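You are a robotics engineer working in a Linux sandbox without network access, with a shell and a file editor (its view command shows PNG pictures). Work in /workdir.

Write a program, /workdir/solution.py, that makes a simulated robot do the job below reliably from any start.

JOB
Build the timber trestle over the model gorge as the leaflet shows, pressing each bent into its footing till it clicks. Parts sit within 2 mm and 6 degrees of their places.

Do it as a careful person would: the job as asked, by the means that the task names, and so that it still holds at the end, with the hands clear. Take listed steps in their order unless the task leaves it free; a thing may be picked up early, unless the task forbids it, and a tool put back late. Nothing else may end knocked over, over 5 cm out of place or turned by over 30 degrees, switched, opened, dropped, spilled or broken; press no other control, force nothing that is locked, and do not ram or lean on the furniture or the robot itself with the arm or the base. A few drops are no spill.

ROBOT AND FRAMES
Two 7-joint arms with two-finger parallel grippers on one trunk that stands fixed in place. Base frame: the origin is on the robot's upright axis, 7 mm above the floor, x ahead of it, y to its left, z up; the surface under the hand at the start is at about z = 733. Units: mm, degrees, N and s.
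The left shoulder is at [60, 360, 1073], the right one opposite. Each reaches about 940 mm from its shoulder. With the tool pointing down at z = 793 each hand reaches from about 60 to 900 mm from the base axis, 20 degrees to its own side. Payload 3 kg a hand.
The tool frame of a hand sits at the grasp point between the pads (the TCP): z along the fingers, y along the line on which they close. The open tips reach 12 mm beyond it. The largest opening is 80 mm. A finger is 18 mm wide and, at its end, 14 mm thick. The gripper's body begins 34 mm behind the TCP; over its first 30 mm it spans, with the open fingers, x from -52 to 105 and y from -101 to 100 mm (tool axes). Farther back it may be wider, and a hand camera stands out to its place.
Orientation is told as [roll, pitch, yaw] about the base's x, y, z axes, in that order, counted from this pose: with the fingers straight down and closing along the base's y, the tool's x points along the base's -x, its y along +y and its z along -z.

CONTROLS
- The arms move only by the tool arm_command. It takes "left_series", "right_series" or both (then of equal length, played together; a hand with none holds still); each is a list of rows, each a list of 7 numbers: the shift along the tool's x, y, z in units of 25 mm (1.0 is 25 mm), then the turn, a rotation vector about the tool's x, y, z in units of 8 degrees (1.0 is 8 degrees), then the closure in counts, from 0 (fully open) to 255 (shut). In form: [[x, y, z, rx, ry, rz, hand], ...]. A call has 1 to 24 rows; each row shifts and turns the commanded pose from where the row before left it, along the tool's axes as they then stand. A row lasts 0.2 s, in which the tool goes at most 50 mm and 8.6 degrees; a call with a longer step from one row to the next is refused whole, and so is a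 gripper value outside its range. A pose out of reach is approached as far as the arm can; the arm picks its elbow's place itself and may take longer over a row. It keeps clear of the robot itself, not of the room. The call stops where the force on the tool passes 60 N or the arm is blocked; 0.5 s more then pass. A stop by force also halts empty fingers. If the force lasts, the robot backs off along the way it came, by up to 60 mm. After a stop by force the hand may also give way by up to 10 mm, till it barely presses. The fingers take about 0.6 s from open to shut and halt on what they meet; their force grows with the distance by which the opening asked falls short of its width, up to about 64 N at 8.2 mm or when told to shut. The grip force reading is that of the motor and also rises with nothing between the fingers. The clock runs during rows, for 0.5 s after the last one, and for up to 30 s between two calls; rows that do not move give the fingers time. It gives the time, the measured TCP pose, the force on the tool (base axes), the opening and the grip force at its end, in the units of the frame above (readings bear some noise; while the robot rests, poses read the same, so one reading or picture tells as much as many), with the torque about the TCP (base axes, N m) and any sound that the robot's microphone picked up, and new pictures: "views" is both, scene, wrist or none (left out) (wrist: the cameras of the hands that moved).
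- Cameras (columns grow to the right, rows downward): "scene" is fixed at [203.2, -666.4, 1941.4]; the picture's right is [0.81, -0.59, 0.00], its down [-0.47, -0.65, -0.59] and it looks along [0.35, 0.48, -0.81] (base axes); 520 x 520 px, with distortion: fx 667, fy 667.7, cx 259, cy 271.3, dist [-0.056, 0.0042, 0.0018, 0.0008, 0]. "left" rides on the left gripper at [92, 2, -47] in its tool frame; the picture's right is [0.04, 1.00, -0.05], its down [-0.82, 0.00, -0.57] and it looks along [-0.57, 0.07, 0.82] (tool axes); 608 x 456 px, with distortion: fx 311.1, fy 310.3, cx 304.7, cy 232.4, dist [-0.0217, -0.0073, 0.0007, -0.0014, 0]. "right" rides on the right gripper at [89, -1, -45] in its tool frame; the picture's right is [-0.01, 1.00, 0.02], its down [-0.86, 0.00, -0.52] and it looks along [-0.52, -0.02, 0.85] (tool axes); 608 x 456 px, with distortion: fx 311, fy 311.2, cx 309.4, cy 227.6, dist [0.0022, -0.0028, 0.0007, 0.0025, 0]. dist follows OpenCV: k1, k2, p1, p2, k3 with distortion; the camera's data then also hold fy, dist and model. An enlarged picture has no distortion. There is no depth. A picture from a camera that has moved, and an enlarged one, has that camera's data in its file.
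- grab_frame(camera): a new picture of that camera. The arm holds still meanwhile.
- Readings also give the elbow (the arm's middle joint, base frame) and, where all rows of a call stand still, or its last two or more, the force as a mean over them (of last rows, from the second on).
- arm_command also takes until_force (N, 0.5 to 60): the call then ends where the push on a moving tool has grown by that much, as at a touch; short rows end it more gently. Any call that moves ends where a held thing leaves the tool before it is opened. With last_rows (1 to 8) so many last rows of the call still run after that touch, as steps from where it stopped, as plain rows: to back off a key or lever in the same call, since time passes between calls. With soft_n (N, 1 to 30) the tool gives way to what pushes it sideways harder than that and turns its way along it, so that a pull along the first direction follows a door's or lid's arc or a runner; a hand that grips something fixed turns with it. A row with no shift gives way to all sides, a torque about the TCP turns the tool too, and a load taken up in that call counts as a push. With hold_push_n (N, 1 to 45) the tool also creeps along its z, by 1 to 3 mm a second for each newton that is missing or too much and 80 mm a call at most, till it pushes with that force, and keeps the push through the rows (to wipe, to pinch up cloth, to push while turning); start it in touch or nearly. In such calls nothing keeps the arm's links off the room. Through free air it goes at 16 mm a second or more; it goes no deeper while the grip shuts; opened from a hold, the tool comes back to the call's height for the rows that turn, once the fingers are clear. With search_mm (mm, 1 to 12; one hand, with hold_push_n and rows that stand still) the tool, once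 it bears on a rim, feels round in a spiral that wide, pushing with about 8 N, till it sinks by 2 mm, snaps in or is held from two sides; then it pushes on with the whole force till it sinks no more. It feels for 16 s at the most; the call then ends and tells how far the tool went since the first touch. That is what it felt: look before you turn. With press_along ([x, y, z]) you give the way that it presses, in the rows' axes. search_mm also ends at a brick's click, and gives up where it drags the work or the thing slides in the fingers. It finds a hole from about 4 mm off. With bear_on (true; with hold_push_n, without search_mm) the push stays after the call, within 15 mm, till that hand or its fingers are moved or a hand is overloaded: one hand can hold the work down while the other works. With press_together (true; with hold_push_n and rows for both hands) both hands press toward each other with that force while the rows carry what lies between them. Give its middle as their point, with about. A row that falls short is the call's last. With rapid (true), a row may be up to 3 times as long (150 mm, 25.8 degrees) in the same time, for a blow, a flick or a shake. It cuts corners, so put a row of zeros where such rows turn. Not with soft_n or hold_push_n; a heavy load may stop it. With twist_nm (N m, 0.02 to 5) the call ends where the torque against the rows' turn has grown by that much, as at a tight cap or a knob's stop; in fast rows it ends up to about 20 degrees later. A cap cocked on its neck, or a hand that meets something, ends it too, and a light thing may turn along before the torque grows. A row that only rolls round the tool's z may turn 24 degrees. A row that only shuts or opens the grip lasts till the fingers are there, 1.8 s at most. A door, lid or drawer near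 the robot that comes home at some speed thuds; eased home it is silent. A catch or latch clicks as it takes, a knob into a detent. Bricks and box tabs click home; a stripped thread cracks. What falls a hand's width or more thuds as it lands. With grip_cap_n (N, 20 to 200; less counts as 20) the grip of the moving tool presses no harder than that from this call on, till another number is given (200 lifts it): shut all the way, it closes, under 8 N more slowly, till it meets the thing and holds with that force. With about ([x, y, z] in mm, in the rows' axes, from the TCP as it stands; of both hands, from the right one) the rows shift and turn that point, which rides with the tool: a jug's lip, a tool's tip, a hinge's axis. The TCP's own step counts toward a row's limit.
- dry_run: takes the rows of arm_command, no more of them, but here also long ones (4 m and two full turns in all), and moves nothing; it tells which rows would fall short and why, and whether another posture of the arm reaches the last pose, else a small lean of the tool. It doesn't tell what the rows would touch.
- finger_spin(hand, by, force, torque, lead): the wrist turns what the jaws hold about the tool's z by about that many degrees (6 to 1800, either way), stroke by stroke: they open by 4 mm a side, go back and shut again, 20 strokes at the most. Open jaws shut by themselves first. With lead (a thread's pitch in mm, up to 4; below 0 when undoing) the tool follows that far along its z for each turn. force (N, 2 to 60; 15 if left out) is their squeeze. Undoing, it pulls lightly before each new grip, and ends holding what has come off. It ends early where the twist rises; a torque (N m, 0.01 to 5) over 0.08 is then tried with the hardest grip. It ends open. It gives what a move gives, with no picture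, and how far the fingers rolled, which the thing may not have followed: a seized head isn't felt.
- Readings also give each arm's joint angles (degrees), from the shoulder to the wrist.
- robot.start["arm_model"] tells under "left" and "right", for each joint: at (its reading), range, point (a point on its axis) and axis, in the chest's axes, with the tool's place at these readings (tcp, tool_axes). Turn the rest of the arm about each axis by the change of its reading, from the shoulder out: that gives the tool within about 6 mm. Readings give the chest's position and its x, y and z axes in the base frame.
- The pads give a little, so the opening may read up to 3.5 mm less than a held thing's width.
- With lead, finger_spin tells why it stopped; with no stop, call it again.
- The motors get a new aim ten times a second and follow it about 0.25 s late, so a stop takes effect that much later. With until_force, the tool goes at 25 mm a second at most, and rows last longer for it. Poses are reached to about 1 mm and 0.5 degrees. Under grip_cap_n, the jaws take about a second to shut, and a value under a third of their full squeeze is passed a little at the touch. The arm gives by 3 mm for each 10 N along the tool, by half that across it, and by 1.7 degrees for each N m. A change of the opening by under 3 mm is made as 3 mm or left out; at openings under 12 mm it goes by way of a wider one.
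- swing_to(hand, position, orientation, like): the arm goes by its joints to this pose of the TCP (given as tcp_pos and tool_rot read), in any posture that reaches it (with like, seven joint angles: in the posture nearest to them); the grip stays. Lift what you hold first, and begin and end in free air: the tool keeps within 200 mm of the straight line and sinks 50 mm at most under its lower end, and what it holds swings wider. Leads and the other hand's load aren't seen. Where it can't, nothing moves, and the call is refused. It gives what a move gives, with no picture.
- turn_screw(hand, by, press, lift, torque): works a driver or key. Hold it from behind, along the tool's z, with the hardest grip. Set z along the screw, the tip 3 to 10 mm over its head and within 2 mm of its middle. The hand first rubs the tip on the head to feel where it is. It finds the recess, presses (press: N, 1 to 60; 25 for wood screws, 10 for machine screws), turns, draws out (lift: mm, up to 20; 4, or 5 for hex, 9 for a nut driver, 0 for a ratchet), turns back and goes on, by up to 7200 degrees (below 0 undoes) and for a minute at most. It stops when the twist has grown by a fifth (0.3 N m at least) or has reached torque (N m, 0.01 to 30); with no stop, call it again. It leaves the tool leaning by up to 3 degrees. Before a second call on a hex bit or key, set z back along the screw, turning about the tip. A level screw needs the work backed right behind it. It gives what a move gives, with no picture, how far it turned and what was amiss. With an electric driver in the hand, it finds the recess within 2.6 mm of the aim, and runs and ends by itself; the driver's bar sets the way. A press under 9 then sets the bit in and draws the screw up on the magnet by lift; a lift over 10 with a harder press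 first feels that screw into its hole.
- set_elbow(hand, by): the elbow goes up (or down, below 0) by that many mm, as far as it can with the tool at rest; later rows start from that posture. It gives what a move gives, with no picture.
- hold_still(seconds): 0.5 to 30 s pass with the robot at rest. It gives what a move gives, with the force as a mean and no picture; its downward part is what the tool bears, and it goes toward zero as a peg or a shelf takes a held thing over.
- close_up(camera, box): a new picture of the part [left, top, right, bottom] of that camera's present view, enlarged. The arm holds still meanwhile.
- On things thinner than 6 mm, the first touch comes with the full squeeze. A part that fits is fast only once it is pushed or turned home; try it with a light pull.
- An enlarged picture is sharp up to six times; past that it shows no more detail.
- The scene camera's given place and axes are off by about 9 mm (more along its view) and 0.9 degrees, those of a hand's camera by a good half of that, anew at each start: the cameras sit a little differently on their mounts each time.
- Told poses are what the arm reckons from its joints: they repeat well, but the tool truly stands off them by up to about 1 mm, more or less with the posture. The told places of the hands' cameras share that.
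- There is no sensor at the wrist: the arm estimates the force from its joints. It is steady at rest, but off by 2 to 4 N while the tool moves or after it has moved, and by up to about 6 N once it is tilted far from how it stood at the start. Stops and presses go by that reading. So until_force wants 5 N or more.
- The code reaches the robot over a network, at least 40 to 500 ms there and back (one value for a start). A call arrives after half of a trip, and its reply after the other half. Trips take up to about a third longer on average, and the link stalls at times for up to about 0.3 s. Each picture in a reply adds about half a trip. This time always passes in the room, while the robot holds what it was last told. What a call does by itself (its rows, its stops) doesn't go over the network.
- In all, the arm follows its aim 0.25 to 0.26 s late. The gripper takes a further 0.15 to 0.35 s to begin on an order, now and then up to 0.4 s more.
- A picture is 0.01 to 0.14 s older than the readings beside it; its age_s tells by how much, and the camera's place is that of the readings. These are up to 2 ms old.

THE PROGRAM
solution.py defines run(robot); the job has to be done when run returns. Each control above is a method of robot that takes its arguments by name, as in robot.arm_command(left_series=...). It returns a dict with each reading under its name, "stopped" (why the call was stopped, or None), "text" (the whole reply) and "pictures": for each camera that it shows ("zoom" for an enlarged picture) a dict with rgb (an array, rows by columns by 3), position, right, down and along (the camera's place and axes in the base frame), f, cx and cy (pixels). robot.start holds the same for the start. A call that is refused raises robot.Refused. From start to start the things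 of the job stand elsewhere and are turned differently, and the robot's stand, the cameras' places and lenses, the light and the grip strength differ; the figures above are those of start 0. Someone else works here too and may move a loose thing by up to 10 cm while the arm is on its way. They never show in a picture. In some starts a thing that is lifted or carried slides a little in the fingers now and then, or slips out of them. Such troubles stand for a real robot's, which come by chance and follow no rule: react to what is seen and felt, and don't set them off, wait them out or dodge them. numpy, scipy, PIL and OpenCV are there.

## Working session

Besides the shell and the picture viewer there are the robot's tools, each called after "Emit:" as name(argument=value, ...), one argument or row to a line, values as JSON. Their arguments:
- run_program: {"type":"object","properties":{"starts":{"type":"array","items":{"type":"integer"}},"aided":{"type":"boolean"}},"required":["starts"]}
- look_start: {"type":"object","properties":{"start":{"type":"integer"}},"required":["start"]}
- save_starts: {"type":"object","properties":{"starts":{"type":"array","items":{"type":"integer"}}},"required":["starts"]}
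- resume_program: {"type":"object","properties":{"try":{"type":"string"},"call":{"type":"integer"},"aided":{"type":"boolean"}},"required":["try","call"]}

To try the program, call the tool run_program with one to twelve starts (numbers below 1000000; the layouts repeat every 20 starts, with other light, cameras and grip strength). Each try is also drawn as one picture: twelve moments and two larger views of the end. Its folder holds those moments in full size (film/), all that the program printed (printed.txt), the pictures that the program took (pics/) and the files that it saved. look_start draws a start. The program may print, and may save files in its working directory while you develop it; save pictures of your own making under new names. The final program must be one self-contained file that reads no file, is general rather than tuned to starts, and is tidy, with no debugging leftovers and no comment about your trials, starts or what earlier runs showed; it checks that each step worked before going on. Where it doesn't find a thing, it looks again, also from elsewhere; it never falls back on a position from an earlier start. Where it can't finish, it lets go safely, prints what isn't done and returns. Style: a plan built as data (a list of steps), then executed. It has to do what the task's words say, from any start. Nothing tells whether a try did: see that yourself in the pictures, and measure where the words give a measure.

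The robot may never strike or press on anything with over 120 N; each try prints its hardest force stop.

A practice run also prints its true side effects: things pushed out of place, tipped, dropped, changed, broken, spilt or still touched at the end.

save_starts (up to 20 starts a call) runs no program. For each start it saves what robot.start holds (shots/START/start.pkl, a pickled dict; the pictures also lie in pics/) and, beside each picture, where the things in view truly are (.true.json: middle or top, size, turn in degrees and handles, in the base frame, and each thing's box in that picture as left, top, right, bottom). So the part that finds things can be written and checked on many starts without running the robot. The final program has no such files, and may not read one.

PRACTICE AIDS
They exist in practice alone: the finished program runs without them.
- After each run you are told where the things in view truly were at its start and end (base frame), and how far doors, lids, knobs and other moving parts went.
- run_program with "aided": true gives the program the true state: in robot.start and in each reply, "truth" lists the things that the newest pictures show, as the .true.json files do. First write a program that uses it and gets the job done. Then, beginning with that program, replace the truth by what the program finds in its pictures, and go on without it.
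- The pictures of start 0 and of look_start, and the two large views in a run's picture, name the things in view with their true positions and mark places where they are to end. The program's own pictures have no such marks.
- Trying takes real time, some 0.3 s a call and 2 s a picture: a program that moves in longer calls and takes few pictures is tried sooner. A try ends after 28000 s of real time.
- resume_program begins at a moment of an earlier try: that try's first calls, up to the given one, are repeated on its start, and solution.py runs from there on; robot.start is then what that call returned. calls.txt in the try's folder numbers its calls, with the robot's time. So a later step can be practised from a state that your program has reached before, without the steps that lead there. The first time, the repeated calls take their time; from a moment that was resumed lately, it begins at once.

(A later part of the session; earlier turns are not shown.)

```bash
cd /workdir && cat src/70_survey.py; cat dev/tools.py
```

```text
# ---------------------------------------------------------------- the plan

@dataclass
class Step:
    """An action on a part whose place is given in the gorge's frame. There it sinks `depth` into a slot or over a peg."""
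    action: str
    part: str
    place: tuple
    depth: float
    clicks: bool = False

    def __str__(self):
        y = self.place[1]
        return f"{self.action} the {self.part} {'on the left' if y > 0 else 'on the right' if y < 0 else 'in the middle'}"


def make_plan(barrels):
    """The leaflet's steps; barrels are the (x, y) at which its view from above shows them.

    Before them, loose parts that the growing trestle would shut in are moved clear; after them, its top is checked.
    """
    steps = [
        Step("fit", "tall bent", (0, 0, 12), 4.5, clicks=True),
        *[Step("fit", "medium bent", (0, y, 26), 4.5, clicks=True) for y in (-50, 50)],
        *[Step("fit", "short bent", (0, y, 46), 4.5, clicks=True) for y in (-100, 100)],
        *[Step("fit", "abutment", (0, y, 66), 4.5) for y in (139, -139)],
        *[Step("fit", "stringer", (0, y, 84), 3.5) for y in (100, 0, -100)],
        Step("fit", "track", (0, 0, 93), 3.0),
        *[Step("fit", "platform", (x, y, 84), 3.5) for x, y in barrels],
    ]
    last = {step.part: step for step in steps}
    return [*[replace(last[part], action="clear") for part in ("track", "abutment", "stringer", "platform")],
            *steps, *[replace(step, action="check") for step in steps[-3:]]]


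class Setback(Exception):
    """Something did not work; the step may be tried again."""


class Failure(Exception):
    """The job cannot be finished."""


# ---------------------------------------------------------------- measuring the gorge and the cameras

@dataclass
class Sighting:
    """The pose of a gorge of the usual scale in a camera, and the pose of that camera as it was told."""
    arm: Arm
    told: np.ndarray
    seen_as: np.ndarray
    weight: float


def reconcile(sightings, arms):
    """The gorge's pose and scale that agree best with the sightings. Corrects the cameras' mounts to match."""
    first = sightings[0].told @ sightings[0].seen_as
    pivot = np.array([0, 0, 35])

    def unpack(values):
        return (pose(first[:3, 3] + values[:3]) @ turned(z=heading(first) + values[3]), USUAL_SCALE + values[4] / 100,
                {arm: nudged(np.eye(4), six) for arm, six in zip(arms, values[5:].reshape(2, 6))})

    def misfits(values):
        at, scale, corrections = unpack(values)
        rows = [values[4:] / np.r_[3, [3, 3, 8, 0.5, 0.5, 0.5] * 2]]
        for one in sightings:
            expected = inverse(one.told @ corrections[one.arm]) @ at
            offset = apply(one.seen_as, pivot * USUAL_SCALE) * scale / USUAL_SCALE - apply(expected, pivot * scale)
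            turn = spin_of(one.seen_as[:3, :3] @ expected[:3, :3].T)
            rows.append(one.weight * np.r_[offset, turn] / (0.35, 0.35, 0.7, 0.25, 0.25, 0.08))
        return np.concatenate(rows)

    at, scale, corrections = unpack(least_squares(misfits, np.zeros(17), loss="soft_l1", f_scale=1.5).x)
    for arm in arms:
        arm.correction = corrections[arm]
    return at, scale


def spot_gorge(view, middle, half, yaws, slack):
    """The pose in which a gorge of the usual scale fits the picture best, and its score."""
    shape = gorge_shape(USUAL_SCALE)
    ray = unit(middle - view.at[:3, 3])
    places = np.concatenate([grid(middle + depth * ray, (*half[:2], 0), 1.5 * slack)
                             for depth in np.arange(-half[2], half[2] + 1, 5 * slack)])
    green = cv2.blur(view.likeness(*COLOURS["grass"]), (round(view.f / 6),) * 2)
    guesses = Search(shape, USUAL_SCALE * GRASS, "grass", [view]).find(
        [turned(z=yaw) for yaw in yaws], places[view.read(green, places) > 0.2], slack, (1.5, 1.5, 3, 0.2, 0.2, 0.6))
    fits = [fit_pose(shape, [view], guess, (2.5, 2.5, 5, 0.7, 0.7, 1), (2.5, 2, 1.5, 1, 0.7, 0.5), tries=6)
            for guess in guesses]
    return max(((at, fit.score) for at, fit in fits), key=lambda found: found[1], default=(None, 0))


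# ---------------------------------------------------------------- looking round

# The left hand's views, which the right one mirrors. For calibrating: the y on the gorge that the camera faces,
# and the tool's yaw, pitch and roll. For surveying: where the camera stands and what it faces, in the gorge's frame.
CALIBRATION_VIEWS = ((30, -45, 14, 0), (-100, 0, 0, 0), (30, 0, -10, -22), (30, 40, -15, 0), (180, 0, 0, 0),
                     (30, 0, 0, 0), (30, -20, 10, 15))
SURVEY_VIEWS = (((-190, 90, 370), (-30, 170, 0)), ((-170, 340, 370), (-30, 250, 0)), ((60, 260, 370), (0, 150, 0)))


class Surveyor:
    """Moves the hands through free air and finds out where things are."""

    def __init__(self, robot):
        self.clicks = []
        self.left, self.right = self.arms = [Arm(robot, name, self.clicks) for name in ("left", "right")]
        self.busy = set(self.arms)
        self.site = None
        self.sightings = []

    def travel(self, arm, target, load=None, but=None):
        """Go up, across and down to the target, as high as the hand and its load (points, tool axes) need."""
        self.make_room(arm)
        self.busy.add(arm)
        return arm.go(*self.route(arm, target, load, but), step=45 if load is None else 25, rest=3)

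    def route(self, arm, target, load=None, but=None):
        height = max(arm.aim[2, 3], target[2, 3])
        if self.site:
            points = np.r_[finger_points(round(arm.opening)), body_points(arm), np.zeros((1, 3)) if load is None else load]
            relief = self.site.relief(but)
            np.maximum(np.maximum(relief.heights, self.site.clutter.heights), self.site.point(0, 0, 76)[2], relief.heights)
            height = max(height, *(T[2, 3] + 12 - relief.clearance(apply(T, points), 7) for T in arm.line(arm.aim, target, 10)))
        corners = [shift(z=height - T[2, 3]) @ T for T in (arm.aim, target) if height - T[2, 3] > 1]
        return [*corners, target]

    def make_room(self, arm=None):
        """Take every arm but this one off to its own side."""
        for other in self.busy - {arm}:
            other.go(*self.route(other, tool_pose((330, 500 * other.side, 1070))))
            self.busy.discard(other)

    def free_air(self, arm, tool):
        hand = apply(tool, np.r_[body_points(arm), finger_points(FULL_OPENING)])
        return not self.site or (self.site.ground.clearance(hand, 14) > 35 and self.site.clutter.clearance(hand, 14) > 0)

    def look(self, arm, tools, points=None):
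        """A picture of the points from the first of the tool poses that the arm gets to."""
        arm.set_opening(FULL_OPENING)
        for tool in tools:
            if self.free_air(arm, tool) and arm.reaches(tool) and arm.can_follow(tool) and self.travel(arm, tool):
                break
        return arm.shoot(points)

    def look_from(self, arm, eye, target, points=None):
        tools = (tool for retreat in arm.retreats(eye) for tool in arm.view_poses(eye + retreat, target)[:8:4])
        return self.look(arm, tools, points)

    def find_gorge(self):
        for x, y in ((700, 0), (700, 250), (700, -250), (520, 0)):
            arm, middle = self.left if y >= 0 else self.right, np.array([x, y, 750])
            view = self.look_from(arm, middle + (-200, 0, 365), middle + (40, 0, 0))
            at, score = spot_gorge(view, middle, (170, 280, 40), np.arange(-20, 21, 2), 2)
            if score > 0.4:
                self.sightings = [Sighting(arm, view.told, inverse(view.at) @ at, 0.2)]
                self.left.grey = self.right.grey = view.grey
                self.site = Site(*reconcile(self.sightings, self.arms))
                if self.calibrate(self.left) and self.calibrate(self.right):
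                    return
        raise Failure("the gorge was not found")

    def calibrate(self, arm):
        """Look at the gorge from several sides, to learn where it is and how the camera sits on this hand."""
        greys = []
        for y, yaw, pitch, roll in CALIBRATION_VIEWS:
            site = self.site
            tool = arm.facing(site.point(0, arm.side * y, 30), 250, arm.side * yaw, pitch, arm.side * roll)
            view = self.look(arm, (pose(retreat) @ tool for retreat in arm.retreats(tool[:3, 3])),
                             apply(site.at, site.scale * RIMS * (2.2, 1.1, 1)))
            middle = view.at[:3, 3] + (site.at[:3, 3] - view.at[:3, 3]) * USUAL_SCALE / site.scale
            at, score = spot_gorge(view, middle, (15, 15, 18), heading(site.at) + np.arange(-3, 4), 1.2)
            if score > 0.6:
                self.sightings.append(Sighting(arm, view.told, inverse(view.at) @ at, score ** 2))
                self.site = Site(*reconcile(self.sightings, self.arms))
                greys.append(np.median(view.read(view.tones(0.7), apply(at, USUAL_SCALE * RIMS)), 0))
                arm.grey = np.median(greys, 0)
            if len(greys) == 5:
                break
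        return len(greys) >= 4

    def read_leaflet(self):
        """Notes where the leaflet stands, and returns the places of the barrels in its view from above."""
        site, shape = self.site, leaflet_shape(1.0)
        for arm, eye in ((self.right, (-80, -60, 340)), (self.left, (-60, 20, 320)), (self.right, (-150, -150, 400))):
            view = self.look_from(arm, site.point(*eye), site.point(170, -40, 40))
            places = np.concatenate([grid(site.point(170, 0, z), (130, 200, 0), 6) for z in range(-26, 7, 8)])
            guesses = Search(shape, apply(PLAN_VIEW, PLAN_SCALE * GRASS * (1, 1, 0)), "grass", [view]).find(
                [turned(z=yaw) for yaw in range(-20, 21, 2)], places, 4, (3, 3, 4, 0, 0, 1), 2)
            for guess in guesses:
                at, fit = fit_pose(shape, [view], guess, (4, 4, 6, 0.1, 0.3, 1), (6, 4, 3, 2), tries=6)
                ends = [[(x, y) for x in (-29, 29)] for y in (50, -50)]
                red = np.array([[view.read(view.tones(1.2)[..., 1], apply(
                    at @ PLAN_VIEW, PLAN_SCALE * grid((x, y, 0), (5, 5, 0), 1))).max() for x, y in pair] for pair in ends])
                if fit.score > 0.7 and np.ptp(red, axis=1).min() > 0.12:
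                    eye = view.at[:3, 3]
                    scale = (site.table + SHEET_FOOT - eye[2]) / (at[2, 3] - eye[2])
                    site.add_leaflet(pose(eye + scale * (at[:3, 3] - eye), at[:3, :3]), scale)
                    return [pair[k] for pair, k in zip(ends, red.argmax(1))]
        raise Failure("the leaflet could not be read")

    def survey(self, wanted=None, turn=0):
        """Look over the whole table. Each turn looks from other places."""
        site, views = self.site, []
        for arm in sorted(self.arms, key=lambda arm: arm not in self.busy):
            for eye, target in SURVEY_VIEWS:
                eye, target = (site.point(x, arm.side * y, z) for x, y, z in (eye, target))
                views.append(self.look_from(arm, eye + apply(turned(z=130 * turn), (50 * (turn > 0), 0, 0)), target))
        site.find_parts(views, site.point(-20, 0), (380, 580), wanted)
        return views

    def views_round(self, points, count, turn=0):
        """Enlarged pictures of the points from up to three sides."""
        middle = (points.min(0) + points.max(0)) / 2
        arm = max(self.arms, key=lambda arm: arm.side * middle[1] + 300 * (arm in self.busy))
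        height = max(self.site.table + 290, middle[2] + 200) - middle[2]
        return [self.look_from(arm, middle + apply(turned(z=35 * turn), (x, arm.side * y, height)), middle, points)
                for x, y in ((-110, -70), (-50, 140), (70, 30))[:count]]

    def inspect(self, part, turn):
        """Look closely at where a part is believed to be, and find the loose parts there anew."""
        site, middle, half = self.site, part.middle, part.kind.shape.radius + part.doubt
        points = block(2 * half, 2 * half, site.table, max(site.table + 40, middle[2]), middle).reshape(-1, 3)
        found = site.find_parts(self.views_round(points, 3, turn), middle, (half, half), part.kind)
        for other in found:
            other.sure = (other.kind.colour == part.kind.colour and part.doubt == NEAR and other.fit.score > 0.55 - 0.03 * turn
                          and np.abs(other.middle - middle)[:2].max() < half - 5)
        if not any(other.kind is part.kind and (other.sure or part.doubt == FAR) for other in found):
            site.mistaken.append(part)

    def locate(self, kind, count=1):
        """The loose parts of a kind whose poses are known from close by; at least that many."""
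        site = self.site
        for turn in range(7 + count):
            if len(sure := [part for part in site.loose(kind) if part.sure]) >= count:
                return sure
            part = max((part for part in site.loose(kind) if not part.sure), key=site.belief, default=None)
            if part and turn - count not in (2, 5):
                self.inspect(part, turn)
            else:
                self.survey(kind, turn + 1)
        raise Failure(f"a loose {kind.name} was not found")

    def follow_board(self):
        """Look whether the board has slid."""
        site = self.site
        views = self.views_round(apply(site.at, site.gorge.corners), 2)
        at, fit = fit_pose(site.gorge, views, site.at, (3, 3, 0, 0, 0, 0.8), (4, 2.5, 1.5, 1), site.covers()[1:], tries=25)
        say('   board', fit.values[:6], round(fit.score, 2))
        if fit.score > 0.5 and np.any(np.greater(gap(at, site.at), (1.5, 0.4))):
            site.move(at)

    def align(self, view, but):
        """Correct a picture's pose by the gorge and what is built on it."""
        site = self.site
        pivot, covers = site.at @ shift(z=60), [*site.covers(but)[1:], (but.kind.hull, but.at, 1.5)]
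        things = [(site.gorge, site.at), *[(part.kind.shape, part.at) for part in site.parts if part.built and part is not but]]
        sights = [(view, shape, [cover for cover in [(site.gorge, site.at, -0.4), *covers] if cover[1] is not at])
                  for shape, at in things]

        def camera(values):
            return pivot @ inverse(nudged(pivot, values)) @ view.at

        fit = fit_edges(sights, lambda values: [inverse(camera(values)) @ at for _, at in things],
                        (0.8, 0.8, 0.6, 0.12, 0.12, 0.2), (2.2, 1.5, 1, 0.7, 0.5), np.zeros(6), 200)
        say('     align', fit.values, round(fit.score, 2), sum(fit.counts))
        if fit.score > 0.4:
            view.at, view.wobble = camera(fit.values), 0.05

    def watch(self, arm, part):
        """The other arm, brought to where its camera sees the part under this hand from a second side."""
        other, middle = self.left if arm is self.right else self.right, part.middle
        if other in self.busy:
            return other
        hand, points = hand_shape(arm, round(arm.opening)), apply(part.at, part.kind.skin[::3])
        covers = [*self.site.covers(part), (hand, arm.at, 2.0)]
        own = unit((arm.at @ arm.mount)[:3, 3] - middle)
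        forearm = np.linspace(apply(arm.at, (0, 0, -WRIST_LENGTH)), arm.shoulder, 12)

        def outlook(eye):
            hidden = np.any([shape.hides(apply(inverse(at), eye), apply(inverse(at), points), grow) for shape, at, grow in covers], 0)
            return (1 - hidden.mean()) * min(np.linalg.norm(np.cross(unit(eye - middle), own)), 0.7) - (eye - middle)[0] / 3000

        def clear(tool):
            shape = hand_shape(other, FULL_OPENING)
            return (shape.distance(apply(inverse(tool) @ arm.at, body_points(arm))).min() > 50
                    and shape.distance(apply(inverse(tool), forearm)).min() > 140)

        ways = [apply(turned(z=-other.side * azimuth) @ turned(y=rise), (-1, 0, 0))
                for azimuth in range(10, 101, 15) for rise in (30, 42)]
        ways.sort(key=lambda way: -outlook(middle + 400 * way))
        tools = (tool for way in ways for distance in (370, 420, 480) for tool in other.view_poses(middle + distance * way, middle)[:2])
        for tool in tools:
            if all(map(clear, other.line(other.aim, tool))) and self.free_air(other, tool) and other.can_follow(tool):
                self.busy.add(other)
                other.set_opening(FULL_OPENING)
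                other.go(*self.route(other, tool), rest=4)
                say('   watcher', apply(inverse(self.site.at), (tool @ other.mount)[:3, 3]), other.attitude(tool))
                return other
        raise Setback("the other hand cannot get a view of it")

    def views_under(self, arm, part):
        """Aligned pictures of a part in or under a hand: by that hand and, end by end, by the other."""
        other = self.watch(arm, part)
        skin = part.kind.skin[np.argsort(part.kind.skin[:, 1])]
        views = [other.shoot(apply(part.at, piece), 16) for piece in np.array_split(skin, int(np.ptp(skin[:, 1]) / 110) + 1)[::2]]
        for view in views:
            view.covers.append((hand_shape(arm, round(arm.opening)), arm.at, 1.5))
        views.append(arm.shoot(apply(part.at, skin.clip(-80, 80)), 25))
        for view in views:
            self.align(view, part)
        return views


import glob,pickle,sys,os
from PIL import Image
for _f in sorted(glob.glob('/workdir/src/*.py')): exec(compile(open(_f).read(),_f,'exec'))
np.set_printoptions(precision=2,suppress=True,linewidth=170)
def load(f,corr=np.eye(4)):
    p=pickle.load(open(f,'rb')); v=View(p,corr); v.p=p; v.name=os.path.basename(f)[:-4]; return v
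def draw(v,items,up=1,gain=None,covers=()):
    im=v.rgb.astype(np.float32); im=np.clip(255*(im*(gain or 230/np.percentile(im,99.5))/255)**.7,0,255).astype(np.uint8)
    im=cv2.resize(im,None,fx=up,fy=up,interpolation=cv2.INTER_CUBIC)
    for k,(sh,T) in enumerate(items):
        i,px,n=visible_edges(v,sh,inverse(v.at)@T,covers)
        for u in np.round((px+.5)*up-.5).astype(int): im[u[1],u[0]]=[(255,0,255),(0,255,255),(255,255,0),(0,255,0)][k%4]
    return im
def mont(ims,c=3,s=1,out='/tmp/m.png'):
    ims=[cv2.resize(i,None,fx=s,fy=s,interpolation=cv2.INTER_AREA) if s!=1 else i for i in ims]
    h=max(i.shape[0] for i in ims);w=max(i.shape[1] for i in ims);c=min(c,len(ims))
    W=np.zeros((h*((len(ims)+c-1)//c),w*c,3),np.uint8)
    for k,i in enumerate(ims): W[h*(k//c):h*(k//c)+i.shape[0],w*(k%c):w*(k%c)+i.shape[1]]=i
    Image.fromarray(W).save(out)
def shapefit(sights,makers,P,sig,poses_of,leeway,reaches):
    """sights: (view,key,covers); makers[key](P)->(solids,drawn); P dict; sig dict of free params"""
    names=list(sig); lw=np.r_[leeway,[sig[n] for n in names]]; n0=len(leeway); x=np.zeros(len(lw))
    def PP(x): return {**P,**{n:P[n]+d for n,d in zip(names,x[n0:])}}
    for reach in reaches:
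        shapes={k:Shape(*m(PP(x))) for k,m in makers.items()}; F=[]
        for (v,k,cov),T in zip(sights,poses_of(x[:n0])):
            i,px,nn=visible_edges(v,shapes[k],T,cov)
            w=max(2,reach*v.f/apply(T,shapes[k].middle)[2])
            if w<7 and len(i): m=lone_edges(px,nn);i,px,nn=i[m],px[m],nn[m]
            o,s=edge_offsets(v,px,nn,w) if len(i) else np.zeros((2,0,3))
            F.append((v,k,shapes[k].samples[i],nn,(px*nn).sum(1)[:,None]+o,s**2/(s**2+.07**2)*np.sqrt(s/(s[:,:1]+1e-9)),np.full(len(i),w)))
        goal,trust,width=(np.concatenate([f[j] for f in F]) for j in (4,5,6))
        def lines(x):
            C={k:np.concatenate([s.reshape(-1,3) for s in m(PP(x))[0]]) for k,m in makers.items()};out=[]
            for f,T in zip(F,poses_of(x[:n0])):
                S=f[2];a=C[f[1]][S[:,0].astype(int)];b=C[f[1]][S[:,1].astype(int)]
                out.append((f[0].flat(apply(T,a+S[:,2:]*(b-a)))*f[3]).sum(1))
            return np.concatenate(out)
        here=lines(x);J=np.array([(lines(x+1e-3*r)-here)*1e3 for r in np.diag(lw)]).T;ch=np.zeros(len(lw));rows=np.arange(len(here))
        for share in (.7,.5,.35,.25,.2,.2):
            e=goal-(here+J@ch)[:,None];W=trust/(1+(e/(share*width[:,None]+.2))**2)**2;pk=W.argmax(1);w=W[rows,pk]/(.25*width+.8)**2
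            N=J.T@(J*w[:,None])+np.eye(len(lw));ch=np.linalg.solve(N,J.T@(w*(goal[rows,pk]-here))-x/lw)
        x=x+ch*lw
    e=e[rows,pk];sp=np.sqrt(np.diag(np.linalg.inv(N)))*lw
    print('med|e|',np.array([np.median(np.abs(q)) if len(q) else -1 for q in np.split(e,np.cumsum([len(f[2]) for f in F])[:-1])]))
    print(' '.join(f'{n}={PP(x)[n]:.2f}'+(f'(~{s:.2f})' if s>.05 else '') for n,s in zip(names,sp[n0:])))
    return x[:n0],PP(x)
class Run:
    def __init__(s,d):
        s.d=sorted(glob.glob(f'/workdir/runs/*_start{d}'))[-1] if isinstance(d,int) else d
        L=pickle.load(open(s.d+'/log.pkl','rb'));s.log=L['views'];s.truth=L['truth'];s.extra=L['extra']
        s.files=sorted(glob.glob(s.d+'/pics/*_zoom.png'),key=lambda f:int(os.path.basename(f).split('_')[0]))
    def view(s,n,corr=None):
        "n counts from 1"
        e=s.log[n-1];T=e['told']
        v=View(dict(rgb=np.array(Image.open(s.files[n-1]).convert('RGB')),f=e['f'],cx=e['centre'][0]+.5,cy=e['centre'][1]+.5,position=T[:3,3],right=T[:3,0],down=T[:3,1],along=T[:3,2]),e['correction'] if corr is None else corr)
        v.covers.append((Shape(finger_solids(e['opening']),drawn=0),e['at'],1.0));v.e=e;v.arm=e['arm'];return v
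def uniq(T):
    d={}
    for t in T: d[(t['name'],tuple(t.get('centre',t.get('top',[]))))]=t
    return [d[k] for k in sorted(d)]
def trueG(r):
    g=[t for t in r.extra if t['name']=='model gorge'][0]
    return pose((*g['centre'][:2],g['foot_top_z'][0]))@turned(z=g['yaw']+90),g['size'][0]/300
KN={'stone abutment':'abutment','fire barrel platform':'platform','stringer span':'stringer','bridge track':'track','short trestle bent':'short bent','medium trestle bent':'medium bent','tall trestle bent':'tall bent'}
def trueparts(r): return [(KN[t['name']],pose((*t['centre'][:2],t['foot_top_z'][0]))@turned(z=t['yaw']+90),t) for t in uniq(r.extra) if t['name'] in KN]
def cal(i): return pickle.load(open(f'/workdir/dev/cal{i}.pkl','rb'))
def cviews(r,c,ns):
    V=[r.view(n,c['C'][r.log[n-1]['arm']]) for n in ns]
    for v in V: v.grey=c['grey'][v.arm]
    return V
sys.path.insert(0,'/workdir/dev');from lay import things
def trueleaf(r,i): return [t for t in r.extra+r.truth+things(i%20)+things(i%20+20) if 'leaflet' in t['name']][0]
def say(*a): print(*a)
def rview(r,n):
    v=r.view(n);v.grey=v.e['grey'];return v
def rsite(r,n):
    at,s,leaf,parts=r.log[n-1]['site'];S=Site(at,s)
    if leaf: S.leaflet=Shape(leaf,drawn=0);S.ground.add([S.leaflet],np.eye(4))
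    S.parts=[Part(S.kinds[k],T,built=b) for k,T,b in parts];return S
```

Emit:
run_program(
  starts=[0,2,5,7],
  aided=true,
)

```text
start 0: the program ran to its end; ended at 1129 s after 638 calls; force stops 0; side effects: none; picture: runs/018_start0/film.png
truly, at the start (base frame, mm): stone abutment middle [792.0, -232.0, 755.0], turned -142.0 degrees; fire barrel platform middle [490.0, -77.0, 742.0], turned -86.0 degrees; stone abutment middle [872.0, -280.0, 742.0], turned -152.0 degrees; fire barrel platform middle [536.0, -210.0, 742.0], turned -104.0 degrees; stringer span middle [631.0, -225.0, 752.0], turned -84.0 degrees; stringer span middle [685.0, -220.0, 752.0], turned -84.0 degrees; stringer span middle [739.0, -215.0, 752.0], turned -84.0 degrees; bridge track middle [635.0, 5.0, 758.0], turned -84.0 degrees; short trestle bent middle [598.0, 295.0, 765.0], turned 85.0 degrees; medium trestle bent middle [712.0, 248.0, 775.0], turned 93.0 degrees; tall trestle bent middle [621.0, 201.0, 781.0], turned 93.0 degrees; medium trestle bent middle [713.0, 301.0, 775.0], turned 83.0 degrees; short trestle bent middle [615.0, 228.0, 765.0], turned 96.0 degrees; model gorge middle [713.0, 13.0, 779.0], turned -84.0 degrees; contact cleaner can middle [635.0, 453.0, 798.0], turned -47.0 degrees; trestle board middle [692.0, 11.0, 743.0], turned -84.0 degrees
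truly, at the end (base frame, mm): stone abutment middle [700.0, 141.0, 816.0], turned -84.0 degrees; fire barrel platform middle [744.0, -32.0, 834.0], turned -85.0 degrees; stone abutment middle [725.0, -117.0, 816.0], turned -85.0 degrees; fire barrel platform middle [681.0, 56.0, 834.0], turned -84.0 degrees; stringer span middle [721.0, -81.0, 830.0], turned -84.0 degrees; stringer span middle [703.0, 105.0, 830.0], turned -84.0 degrees; stringer span middle [712.0, 12.0, 830.0], turned -84.0 degrees; bridge track middle [713.0, 12.0, 837.0], turned -85.0 degrees; short trestle bent middle [703.0, 105.0, 808.0], turned 96.0 degrees; medium trestle bent middle [708.0, 59.0, 799.0], turned 96.0 degrees; tall trestle bent middle [712.0, 12.0, 793.0], turned 96.0 degrees; medium trestle bent middle [717.0, -34.0, 799.0], turned 96.0 degrees; short trestle bent middle [721.0, -81.0, 808.0], turned 96.0 degrees; contact cleaner can middle [635.0, 453.0, 798.0], turned -47.0 degrees
Setback (fit the track in the middle): it slipped in the fingers.
The trestle is built.

start 2: the program ran to its end; ended at 1667 s after 816 calls; force stops 0; side effects: none; picture: runs/018_start2/film.png
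truly, at the start (base frame, mm): stone abutment middle [708.0, -310.0, 765.0], turned -70.0 degrees; fire barrel platform middle [538.0, 122.0, 766.0], turned -153.0 degrees; stone abutment middle [808.0, -241.0, 751.0], turned -136.0 degrees; fire barrel platform middle [497.0, 2.0, 752.0], turned -9.0 degrees; stringer span middle [542.0, -246.0, 762.0], turned -92.0 degrees; stringer span middle [600.0, -249.0, 762.0], turned -92.0 degrees; stringer span middle [657.0, -251.0, 762.0], turned -92.0 degrees; bridge track middle [581.0, -6.0, 769.0], turned -93.0 degrees; short trestle bent middle [595.0, 275.0, 777.0], turned -92.0 degrees; medium trestle bent middle [706.0, 221.0, 786.0], turned 88.0 degrees; tall trestle bent middle [599.0, 166.0, 793.0], turned 104.0 degrees; medium trestle bent middle [690.0, 256.0, 786.0], turned 78.0 degrees; short trestle bent middle [599.0, 246.0, 777.0], turned 87.0 degrees; model gorge middle [663.0, -10.0, 791.0], turned -92.0 degrees; trestle board middle [642.0, -9.0, 753.0], turned -92.0 degrees
truly, at the end (base frame, mm): stone abutment middle [671.0, 128.0, 830.0], turned -94.0 degrees; fire barrel platform middle [638.0, 41.0, 849.0], turned -93.0 degrees; stone abutment middle [658.0, -146.0, 830.0], turned -93.0 degrees; fire barrel platform middle [690.0, -59.0, 849.0], turned -3.0 degrees; stringer span middle [659.0, -107.0, 845.0], turned -93.0 degrees; bridge track middle [664.0, -8.0, 852.0], turned -93.0 degrees; short trestle bent middle [669.0, 90.0, 822.0], turned -93.0 degrees; medium trestle bent middle [666.0, 40.0, 812.0], turned 88.0 degrees; tall trestle bent middle [664.0, -9.0, 805.0], turned 87.0 degrees; medium trestle bent middle [662.0, -58.0, 812.0], turned 88.0 degrees; short trestle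 bent middle [660.0, -108.0, 822.0], turned 88.0 degrees
Setback (clear the track in the middle): it is no longer where it was.
Setback (clear the track in the middle): it slipped in the fingers.
Setback (clear the track in the middle): it slipped in the fingers.
Setback (fit the platform on the left): it cannot be made out in the fingers.
The trestle is built.

start 5: the program ran to its end; ended at 1116 s after 630 calls; force stops 0; side effects: none; picture: runs/018_start5/film.png
truly, at the start (base frame, mm): stone abutment middle [704.0, -316.0, 743.0], turned 20.0 degrees; fire barrel platform middle [590.0, 9.0, 757.0], turned 7.0 degrees; stone abutment middle [774.0, -273.0, 757.0], turned 15.0 degrees; fire barrel platform middle [596.0, 131.0, 757.0], turned -120.0 degrees; stringer span middle [586.0, -204.0, 754.0], turned -96.0 degrees; stringer span middle [643.0, -210.0, 754.0], turned -96.0 degrees; stringer span middle [699.0, -217.0, 754.0], turned -96.0 degrees; bridge track middle [640.0, 32.0, 760.0], turned -96.0 degrees; short trestle bent middle [664.0, 282.0, 768.0], turned 97.0 degrees; medium trestle bent middle [785.0, 232.0, 778.0], turned 86.0 degrees; tall trestle bent middle [663.0, 221.0, 785.0], turned 84.0 degrees; medium trestle bent middle [791.0, 277.0, 778.0], turned 77.0 degrees; short trestle bent middle [674.0, 250.0, 768.0], turned 77.0 degrees; model gorge middle [722.0, 23.0, 782.0], turned -96.0 degrees; trestle board middle [700.0, 25.0, 745.0], turned -96.0 degrees; rail cleaner bottle middle [882.0, -369.0, 810.0], turned 49.0 degrees
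truly, at the end (base frame, mm): stone abutment middle [736.0, 158.0, 821.0], turned -96.0 degrees; fire barrel platform middle [698.0, 74.0, 839.0], turned -7.0 degrees; stone abutment middle [707.0, -113.0, 821.0], turned 83.0 degrees; fire barrel platform middle [744.0, -29.0, 839.0], turned -96.0 degrees; stringer span middle [721.0, 22.0, 836.0], turned -96.0 degrees; stringer span middle [711.0, -75.0, 836.0], turned -96.0 degrees; bridge track middle [721.0, 22.0, 843.0], turned -96.0 degrees; short trestle bent middle [732.0, 120.0, 813.0], turned 84.0 degrees; medium trestle bent middle [716.0, -26.0, 803.0], turned 84.0 degrees; tall trestle bent middle [721.0, 23.0, 796.0], turned 84.0 degrees; medium trestle bent middle [727.0, 71.0, 803.0], turned 84.0 degrees; short trestle bent middle [711.0, -75.0, 813.0], turned 84.0 degrees; instant glue bottle middle [551.0, 485.0, 792.0], turned -102.0 degrees
The trestle is built.

start 7: the program ran to its end; ended at 1219 s after 445 calls; force stops 0; side effects: none; picture: runs/018_start7/film.png
truly, at the start (base frame, mm): stone abutment middle [845.0, -279.0, 750.0], turned 130.0 degrees; fire barrel platform middle [650.0, 370.0, 751.0], turned -27.0 degrees; stone abutment middle [822.0, -73.0, 763.0], turned 123.0 degrees; fire barrel platform middle [567.0, 151.0, 751.0], turned 152.0 degrees; stringer span middle [657.0, -203.0, 761.0], turned -84.0 degrees; stringer span middle [711.0, -197.0, 761.0], turned -84.0 degrees; stringer span middle [765.0, -191.0, 761.0], turned -84.0 degrees; bridge track middle [658.0, 27.0, 766.0], turned -84.0 degrees; short trestle bent middle [613.0, 268.0, 774.0], turned 111.0 degrees; medium trestle bent middle [721.0, 267.0, 783.0], turned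 104.0 degrees; tall trestle bent middle [637.0, 187.0, 790.0], turned 91.0 degrees; medium trestle bent middle [737.0, 302.0, 783.0], turned 96.0 degrees; short trestle bent middle [613.0, 233.0, 774.0], turned 93.0 degrees; rail cleaner bottle middle [732.0, 452.0, 818.0], turned -83.0 degrees; model gorge middle [736.0, 35.0, 788.0], turned -84.0 degrees
truly, at the end (base frame, mm): stone abutment middle [845.0, -279.0, 750.0], turned 130.0 degrees; fire barrel platform middle [650.0, 370.0, 751.0], turned -27.0 degrees; stone abutment middle [848.0, -71.0, 763.0], turned 126.0 degrees; fire barrel platform middle [544.0, 152.0, 751.0], turned 170.0 degrees; stringer span middle [690.0, -208.0, 761.0], turned -80.0 degrees; stringer span middle [744.0, -199.0, 761.0], turned -81.0 degrees; stringer span middle [797.0, -191.0, 761.0], turned -81.0 degrees; bridge track middle [540.0, -40.0, 746.0], turned -84.0 degrees; short trestle bent middle [610.0, 275.0, 762.0], turned 20.0 degrees; medium trestle bent middle [732.0, 239.0, 763.0], turned -81.0 degrees; tall trestle bent middle [649.0, 151.0, 759.0], turned 96.0 degrees; medium trestle bent middle [745.0, 308.0, 783.0], turned 99.0 degrees; short trestle bent middle [627.0, 212.0, 762.0], turned 99.0 degrees
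Setback (clear the abutment on the right): it did not come up with the fingers.
Setback (clear the abutment on the right): it did not come up with the fingers.
Setback (clear the abutment on the right): it did not come up with the fingers.
Setback (clear the abutment on the right): the fingers met something.
Setback (clear the abutment on the right): it is no longer where it was.
Setback (clear the abutment on the right): it did not come up with the fingers.
Setback (clear the abutment on the right): the fingers met something.
Setback (clear the abutment on the right): it is no longer where it was.
Setback (clear the abutment on the right): the fingers met something.
Setback (clear the abutment on the right): the fingers met something.
Setback (clear the abutment on the right): the fingers met something.
Setback (clear the abutment on the right): it is no longer where it was.
Stopped: it was not possible to clear the abutment on the right. Not done: clear the abutment on the right; clear the stringer on the right; clear the platform on the right; fit the tall bent in the middle; fit the medium bent on the right; fit the medium bent on the left; fit the short bent on the right; fit the short bent on the left; fit the abutment on the left; fit the abutment on the right; fit the stringer on the left; fit the stringer in the middle; fit the stringer on the right; fit the track in the middle; fit the platform on the left; fit the platform on the right; check the track in the middle; check the platform on the left; check the platform on the right.
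```

View /workdir/runs/018_start0/film.png

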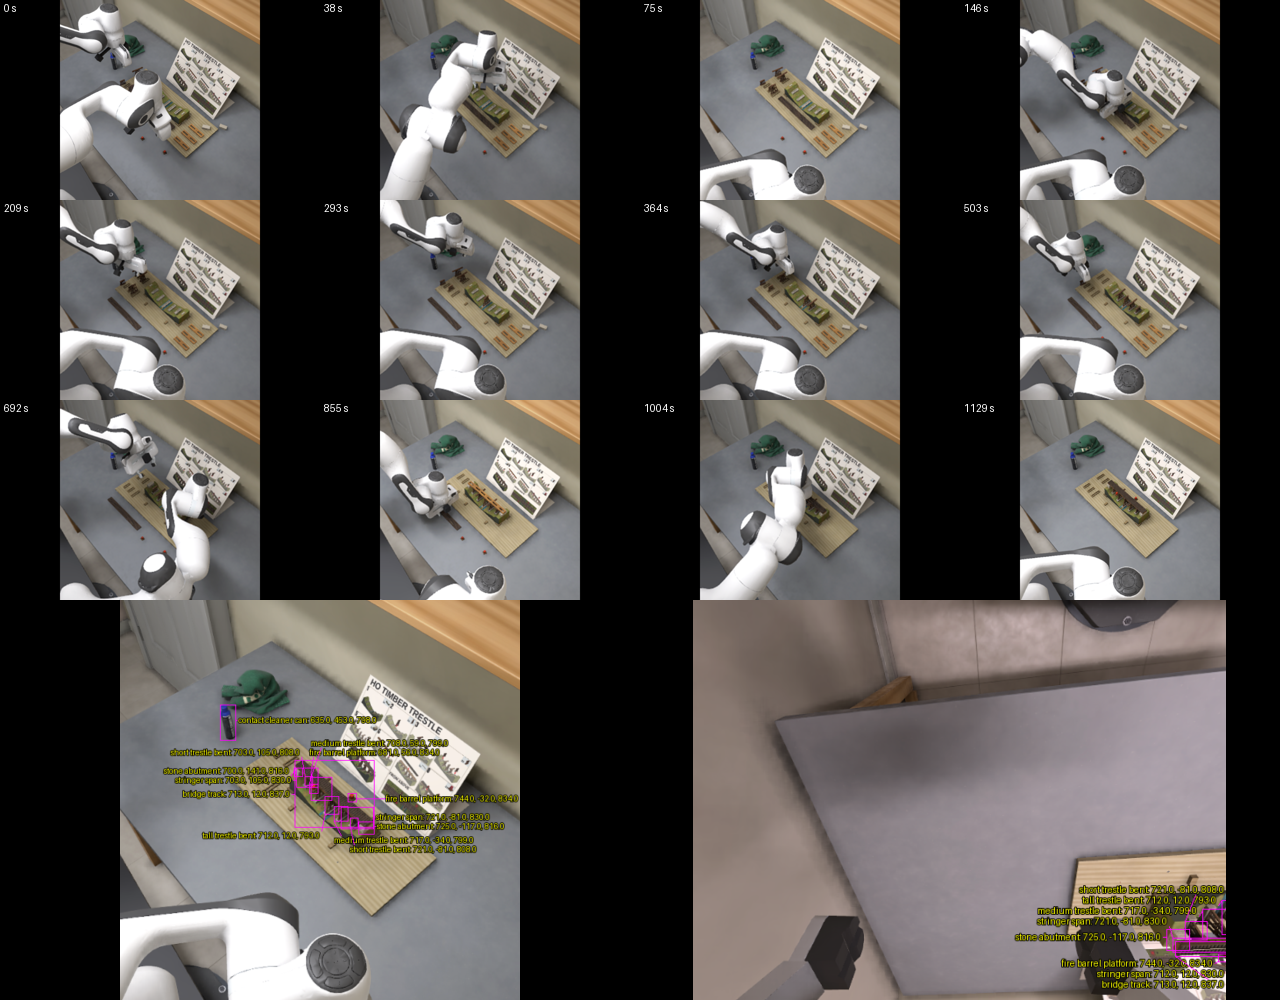

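```bash
cd /workdir && cp -r src /workdir/dev/src_018 && grep -v -e settle -e align runs/018_start7/log.txt | cut -c1-260 | head -70
```

```text
[ 11   46] gorge [736.06  35.15 754.74] 6.332810778012647 0.9319029503063694 [0.45, 0.96, 0.95, 0.94, 0.95, 0.97, 0.94, 0.96, 0.96, 0.94, 0.92]
[ 18  110]    found track[660, 30, 758]L0:0.87 strin[711, -197, 760]L0:0.81 strin[657, -203, 761]L0:0.80 strin[765, -191, 760]L0:0.83 mediu[737, 302, 783]L0:0.81 mediu[721, 267, 783]L0:0.68 tall [637, 187, 790]L0:0.55 short[613, 268, 774]L0:0.69 short[613, 234
[ 18  111] STEP clear the track in the middle
[ 21  134]    found track[658, 26, 766]L0:0.73 tall [637, 187, 790]L1:0.58 platf[567, 151, 750]L1:0.71 abutm[726, 33, 761]L91:0.60
[ 21  139]   GRASP track left 45  from [658.  26. 766.] 0 [ -0.   0. -84.] [  0.   0. -84.] 31 12 to [540. -40. 742.] 0
[ 22  143]    pregrasp 50 [-0.26 -0.03  0.08  0.01  0.   -0.03] 0.66
[ 22  147]    closed [ 0.09 -0.24  0.39] 29.8 30.8 [3.2 0.  1.8]
[ 22  159]    set down [ 0.56 -0.13 -0.12] 29.8
[ 22  161] STEP clear the abutment on the right
[ 25  179]    found abutm[845, -279, 751]L1:0.77
[ 26  188]    ** MOVE right None  [744.1 -26.9 990.5] [741.66 -26.05 990.23] [  3.51   3.57 107.06] [-1.4 -1.  -0.7] 80.0 []
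[ 28  196]    found abutm[747, 35, 765]L90:0.76
[ 28  217]   GRASP abutment left 154 rough from [747.  35. 765.] 90 [ -8.  -6. -52.] [ -8.  -6. -52.] 43 8 to [ 569. -222.  751.] 90
[ 29  222]    pregrasp 50 [-0.02 -0.57  0.02 -0.66 -0.04 -0.46] 0.45
[ 29  230]    closed [-0.22  0.34  0.07] 0.0 42.9 [ 2.5 -0.8  0.9]
[ 29  238] !! Setback (clear the abutment on the right): it did not come up with the fingers.
[ 31  249]    board [-15.54   2.35   0.     0.     0.    -1.1 ] 0.61
[ 34  265]    found abutm[701, 35, 763]L88:0.55
[ 34  284]   GRASP abutment left 150 rough from [701.  35. 763.] 88 [-10.   2.  71.] [   8.   -2. -108.] 43 12 to [465.  -8. 751.] 90
[ 35  294]    pregrasp 50 [ 0.06  0.33 -0.33 -1.21 -0.53 -0.23] 0.74
[ 35  309]    closed [ 0.72 -0.66  0.28] 0.0 42.9 [ 0.8 -3.2  2.7]
[ 35  319] !! Setback (clear the abutment on the right): it did not come up with the fingers.
[ 37  330]    board [ 0.4  -0.82 -0.    0.    0.    0.14] 0.28
[ 40  346]    found abutm[743, 39, 763]L91:0.68
[ 40  360]   GRASP abutment left 153 rough from [743.  39. 763.] 91 [  14.   -6. -112.] [  14.   -7. -117.] 43 12 to [465.  -8. 751.] 90
[ 41  362]    pregrasp 50 [ 1.14  0.06 -0.22  0.44 -0.    0.13] 0.62
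[ 41  369]    closed [ 1.12  0.36 -4.83] 0.0 42.9 [ 0.1  3.3 11.7]
[ 41  373] !! Setback (clear the abutment on the right): it did not come up with the fingers.
[ 43  384]    board [ 3.53 -6.02  0.   -0.   -0.    1.41] 0.23
[ 46  402]    found abutm[766, 39, 765]L90:0.56
[ 46  414]   GRASP abutment left 131  from [766.  39. 765.] 90 [ 1. -5.  9.] [ 0. -5.  5.] 17 12 to [465.  -8. 751.] 90
[ 47  419]    pregrasp 50 [-0.93 -0.57 -0.05 -0.   -0.04  0.02] 0.5
[ 47  425] !! Setback (clear the abutment on the right): the fingers met something.
[ 49  434]    board [ 8.17  5.27 -0.   -0.    0.   -0.09] 0.24
[ 52  450]    found abutm[764, 39, 765]L91:0.58
[ 52  462]   GRASP abutment left 135  from [764.  39. 765.] 91 [   1.    0. -171.] [ 0. -0.  5.] 17 12 to [465.  -8. 751.] 90
[ 53  465]    pregrasp 50 [-1.25 -0.04 -0.    0.01 -0.15 -0.16] 0.44
[ 53  465] !! Setback (clear the abutment on the right): it is no longer where it was.
[ 55  477]    board [ 3.82 -6.25  0.   -0.    0.    1.33] 0.25
[ 58  496]    found abutm[766, 39, 765]L91:0.57
[ 61  518]    found abutm[750, 32, 768]L73:0.57
[ 61  540]   GRASP abutment right 95 rough from [750.  32. 768.] 73 [ 23.  10. -66.] [ 19. -16.  50.] 39 14 to [462.  -2. 745.] 22
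[ 61  544]    ** MOVE right None  [ 745.    26.9 1071.5] [749.92  29.07 831.22] [ 22.82  10.22 -65.94] [ 0.3 -2.4 -1.1] 80.0 []
[ 62  545]    pregrasp 50 [-1.15 -0.48 -0.    0.   -0.04  0.06] 0.56
[ 62  547]    ** MOVE right None  [ 744.8   26.4 1044.1] [748.76  28.6  803.21] [ 22.81  10.21 -65.88] [-0.9 -1.8  1.6] 53.1 []
[ 62  558]    closed [ 1.66  0.97 -3.29] 0.0 39.1 [-0.1 -1.2  6.2]
[ 62  562] !! Setback (clear the abutment on the right): it did not come up with the fingers.
[ 64  573]    board [ 4.58 -7.66 -0.   -0.   -0.    0.92] 0.21
[ 67  589]    found abutm[767, 37, 762]L180:0.43
[ 70  608]    found abutm[768, 34, 764]L88:0.68
[ 70  623]   GRASP abutment left 127  from [768.  34. 764.] 88 [-1. -5.  9.] [ 0. -5.  5.] 17 12 to [463.   8. 751.] 90
[ 71  627]    pregrasp 50 [-1.58 -0.79 -0.15 -0.04  0.08  0.01] 0.55
[ 71  635] !! Setback (clear the abutment on the right): the fingers met something.
[ 73  643]    board [ 4.47  2.94 -0.    0.    0.    0.86] 0.24
[ 76  660]    found abutm[769, 38, 765]L90:0.57
[ 76  673]   GRASP abutment left 130  from [769.  38. 765.] 90 [   1.   -5. -171.] [-0.  5.  5.] 17 12 to [463.   8. 751.] 90
[ 77  676]    pregrasp 50 [-0.59  0.21  0.05 -0.08 -0.09 -0.04] 0.42
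[ 77  676] !! Setback (clear the abutment on the right): it is no longer where it was.
[ 79  688]    board [ 4.69 -7.52  0.   -0.   -0.    0.81] 0.26
[ 82  705]    found abutm[769, 38, 766]L90:0.57
[ 85  724]    found abutm[766, 33, 768]L108:0.56
[ 85  736]   GRASP abutment left 137 rough from [766.  33. 768.] 108 [-18.   2.  -6.] [ 0. -0.  5.] 17 17 to [465.  -8. 751.] 90
[ 86  740]    pregrasp 50 [-0.27  0.41 -0.1  -0.14 -0.14 -0.06] 0.46
[ 86  750] !! Setback (clear the abutment on the right): the fingers met something.
[ 88  759]    board [ 4.96 -7.01  0.   -0.    0.    1.07] 0.28
[ 89  766]    ** MOVE left None  [733.7  99.7 986.3] [733.6   97.15 986.95] [  2.38   1.72 -75.65] [ 3.1 -1.   1.6] 79.7 []
[ 91  775]    found abutm[767, 39, 764]L10:0.63
[ 91  787]   GRASP abutment right 57 rough from [767.  39. 764.] 10 [13. -5. 23.] [ 1. -9.  5.] 19 17 to [464.   0. 742.] 0
[ 92  791]    pregrasp 50 [-1.69 -1.01 -0.28 -0.19  0.14  0.09] 0.68
[ 92  798] !! Setback (clear the abutment on the right): the fingers met something.
```

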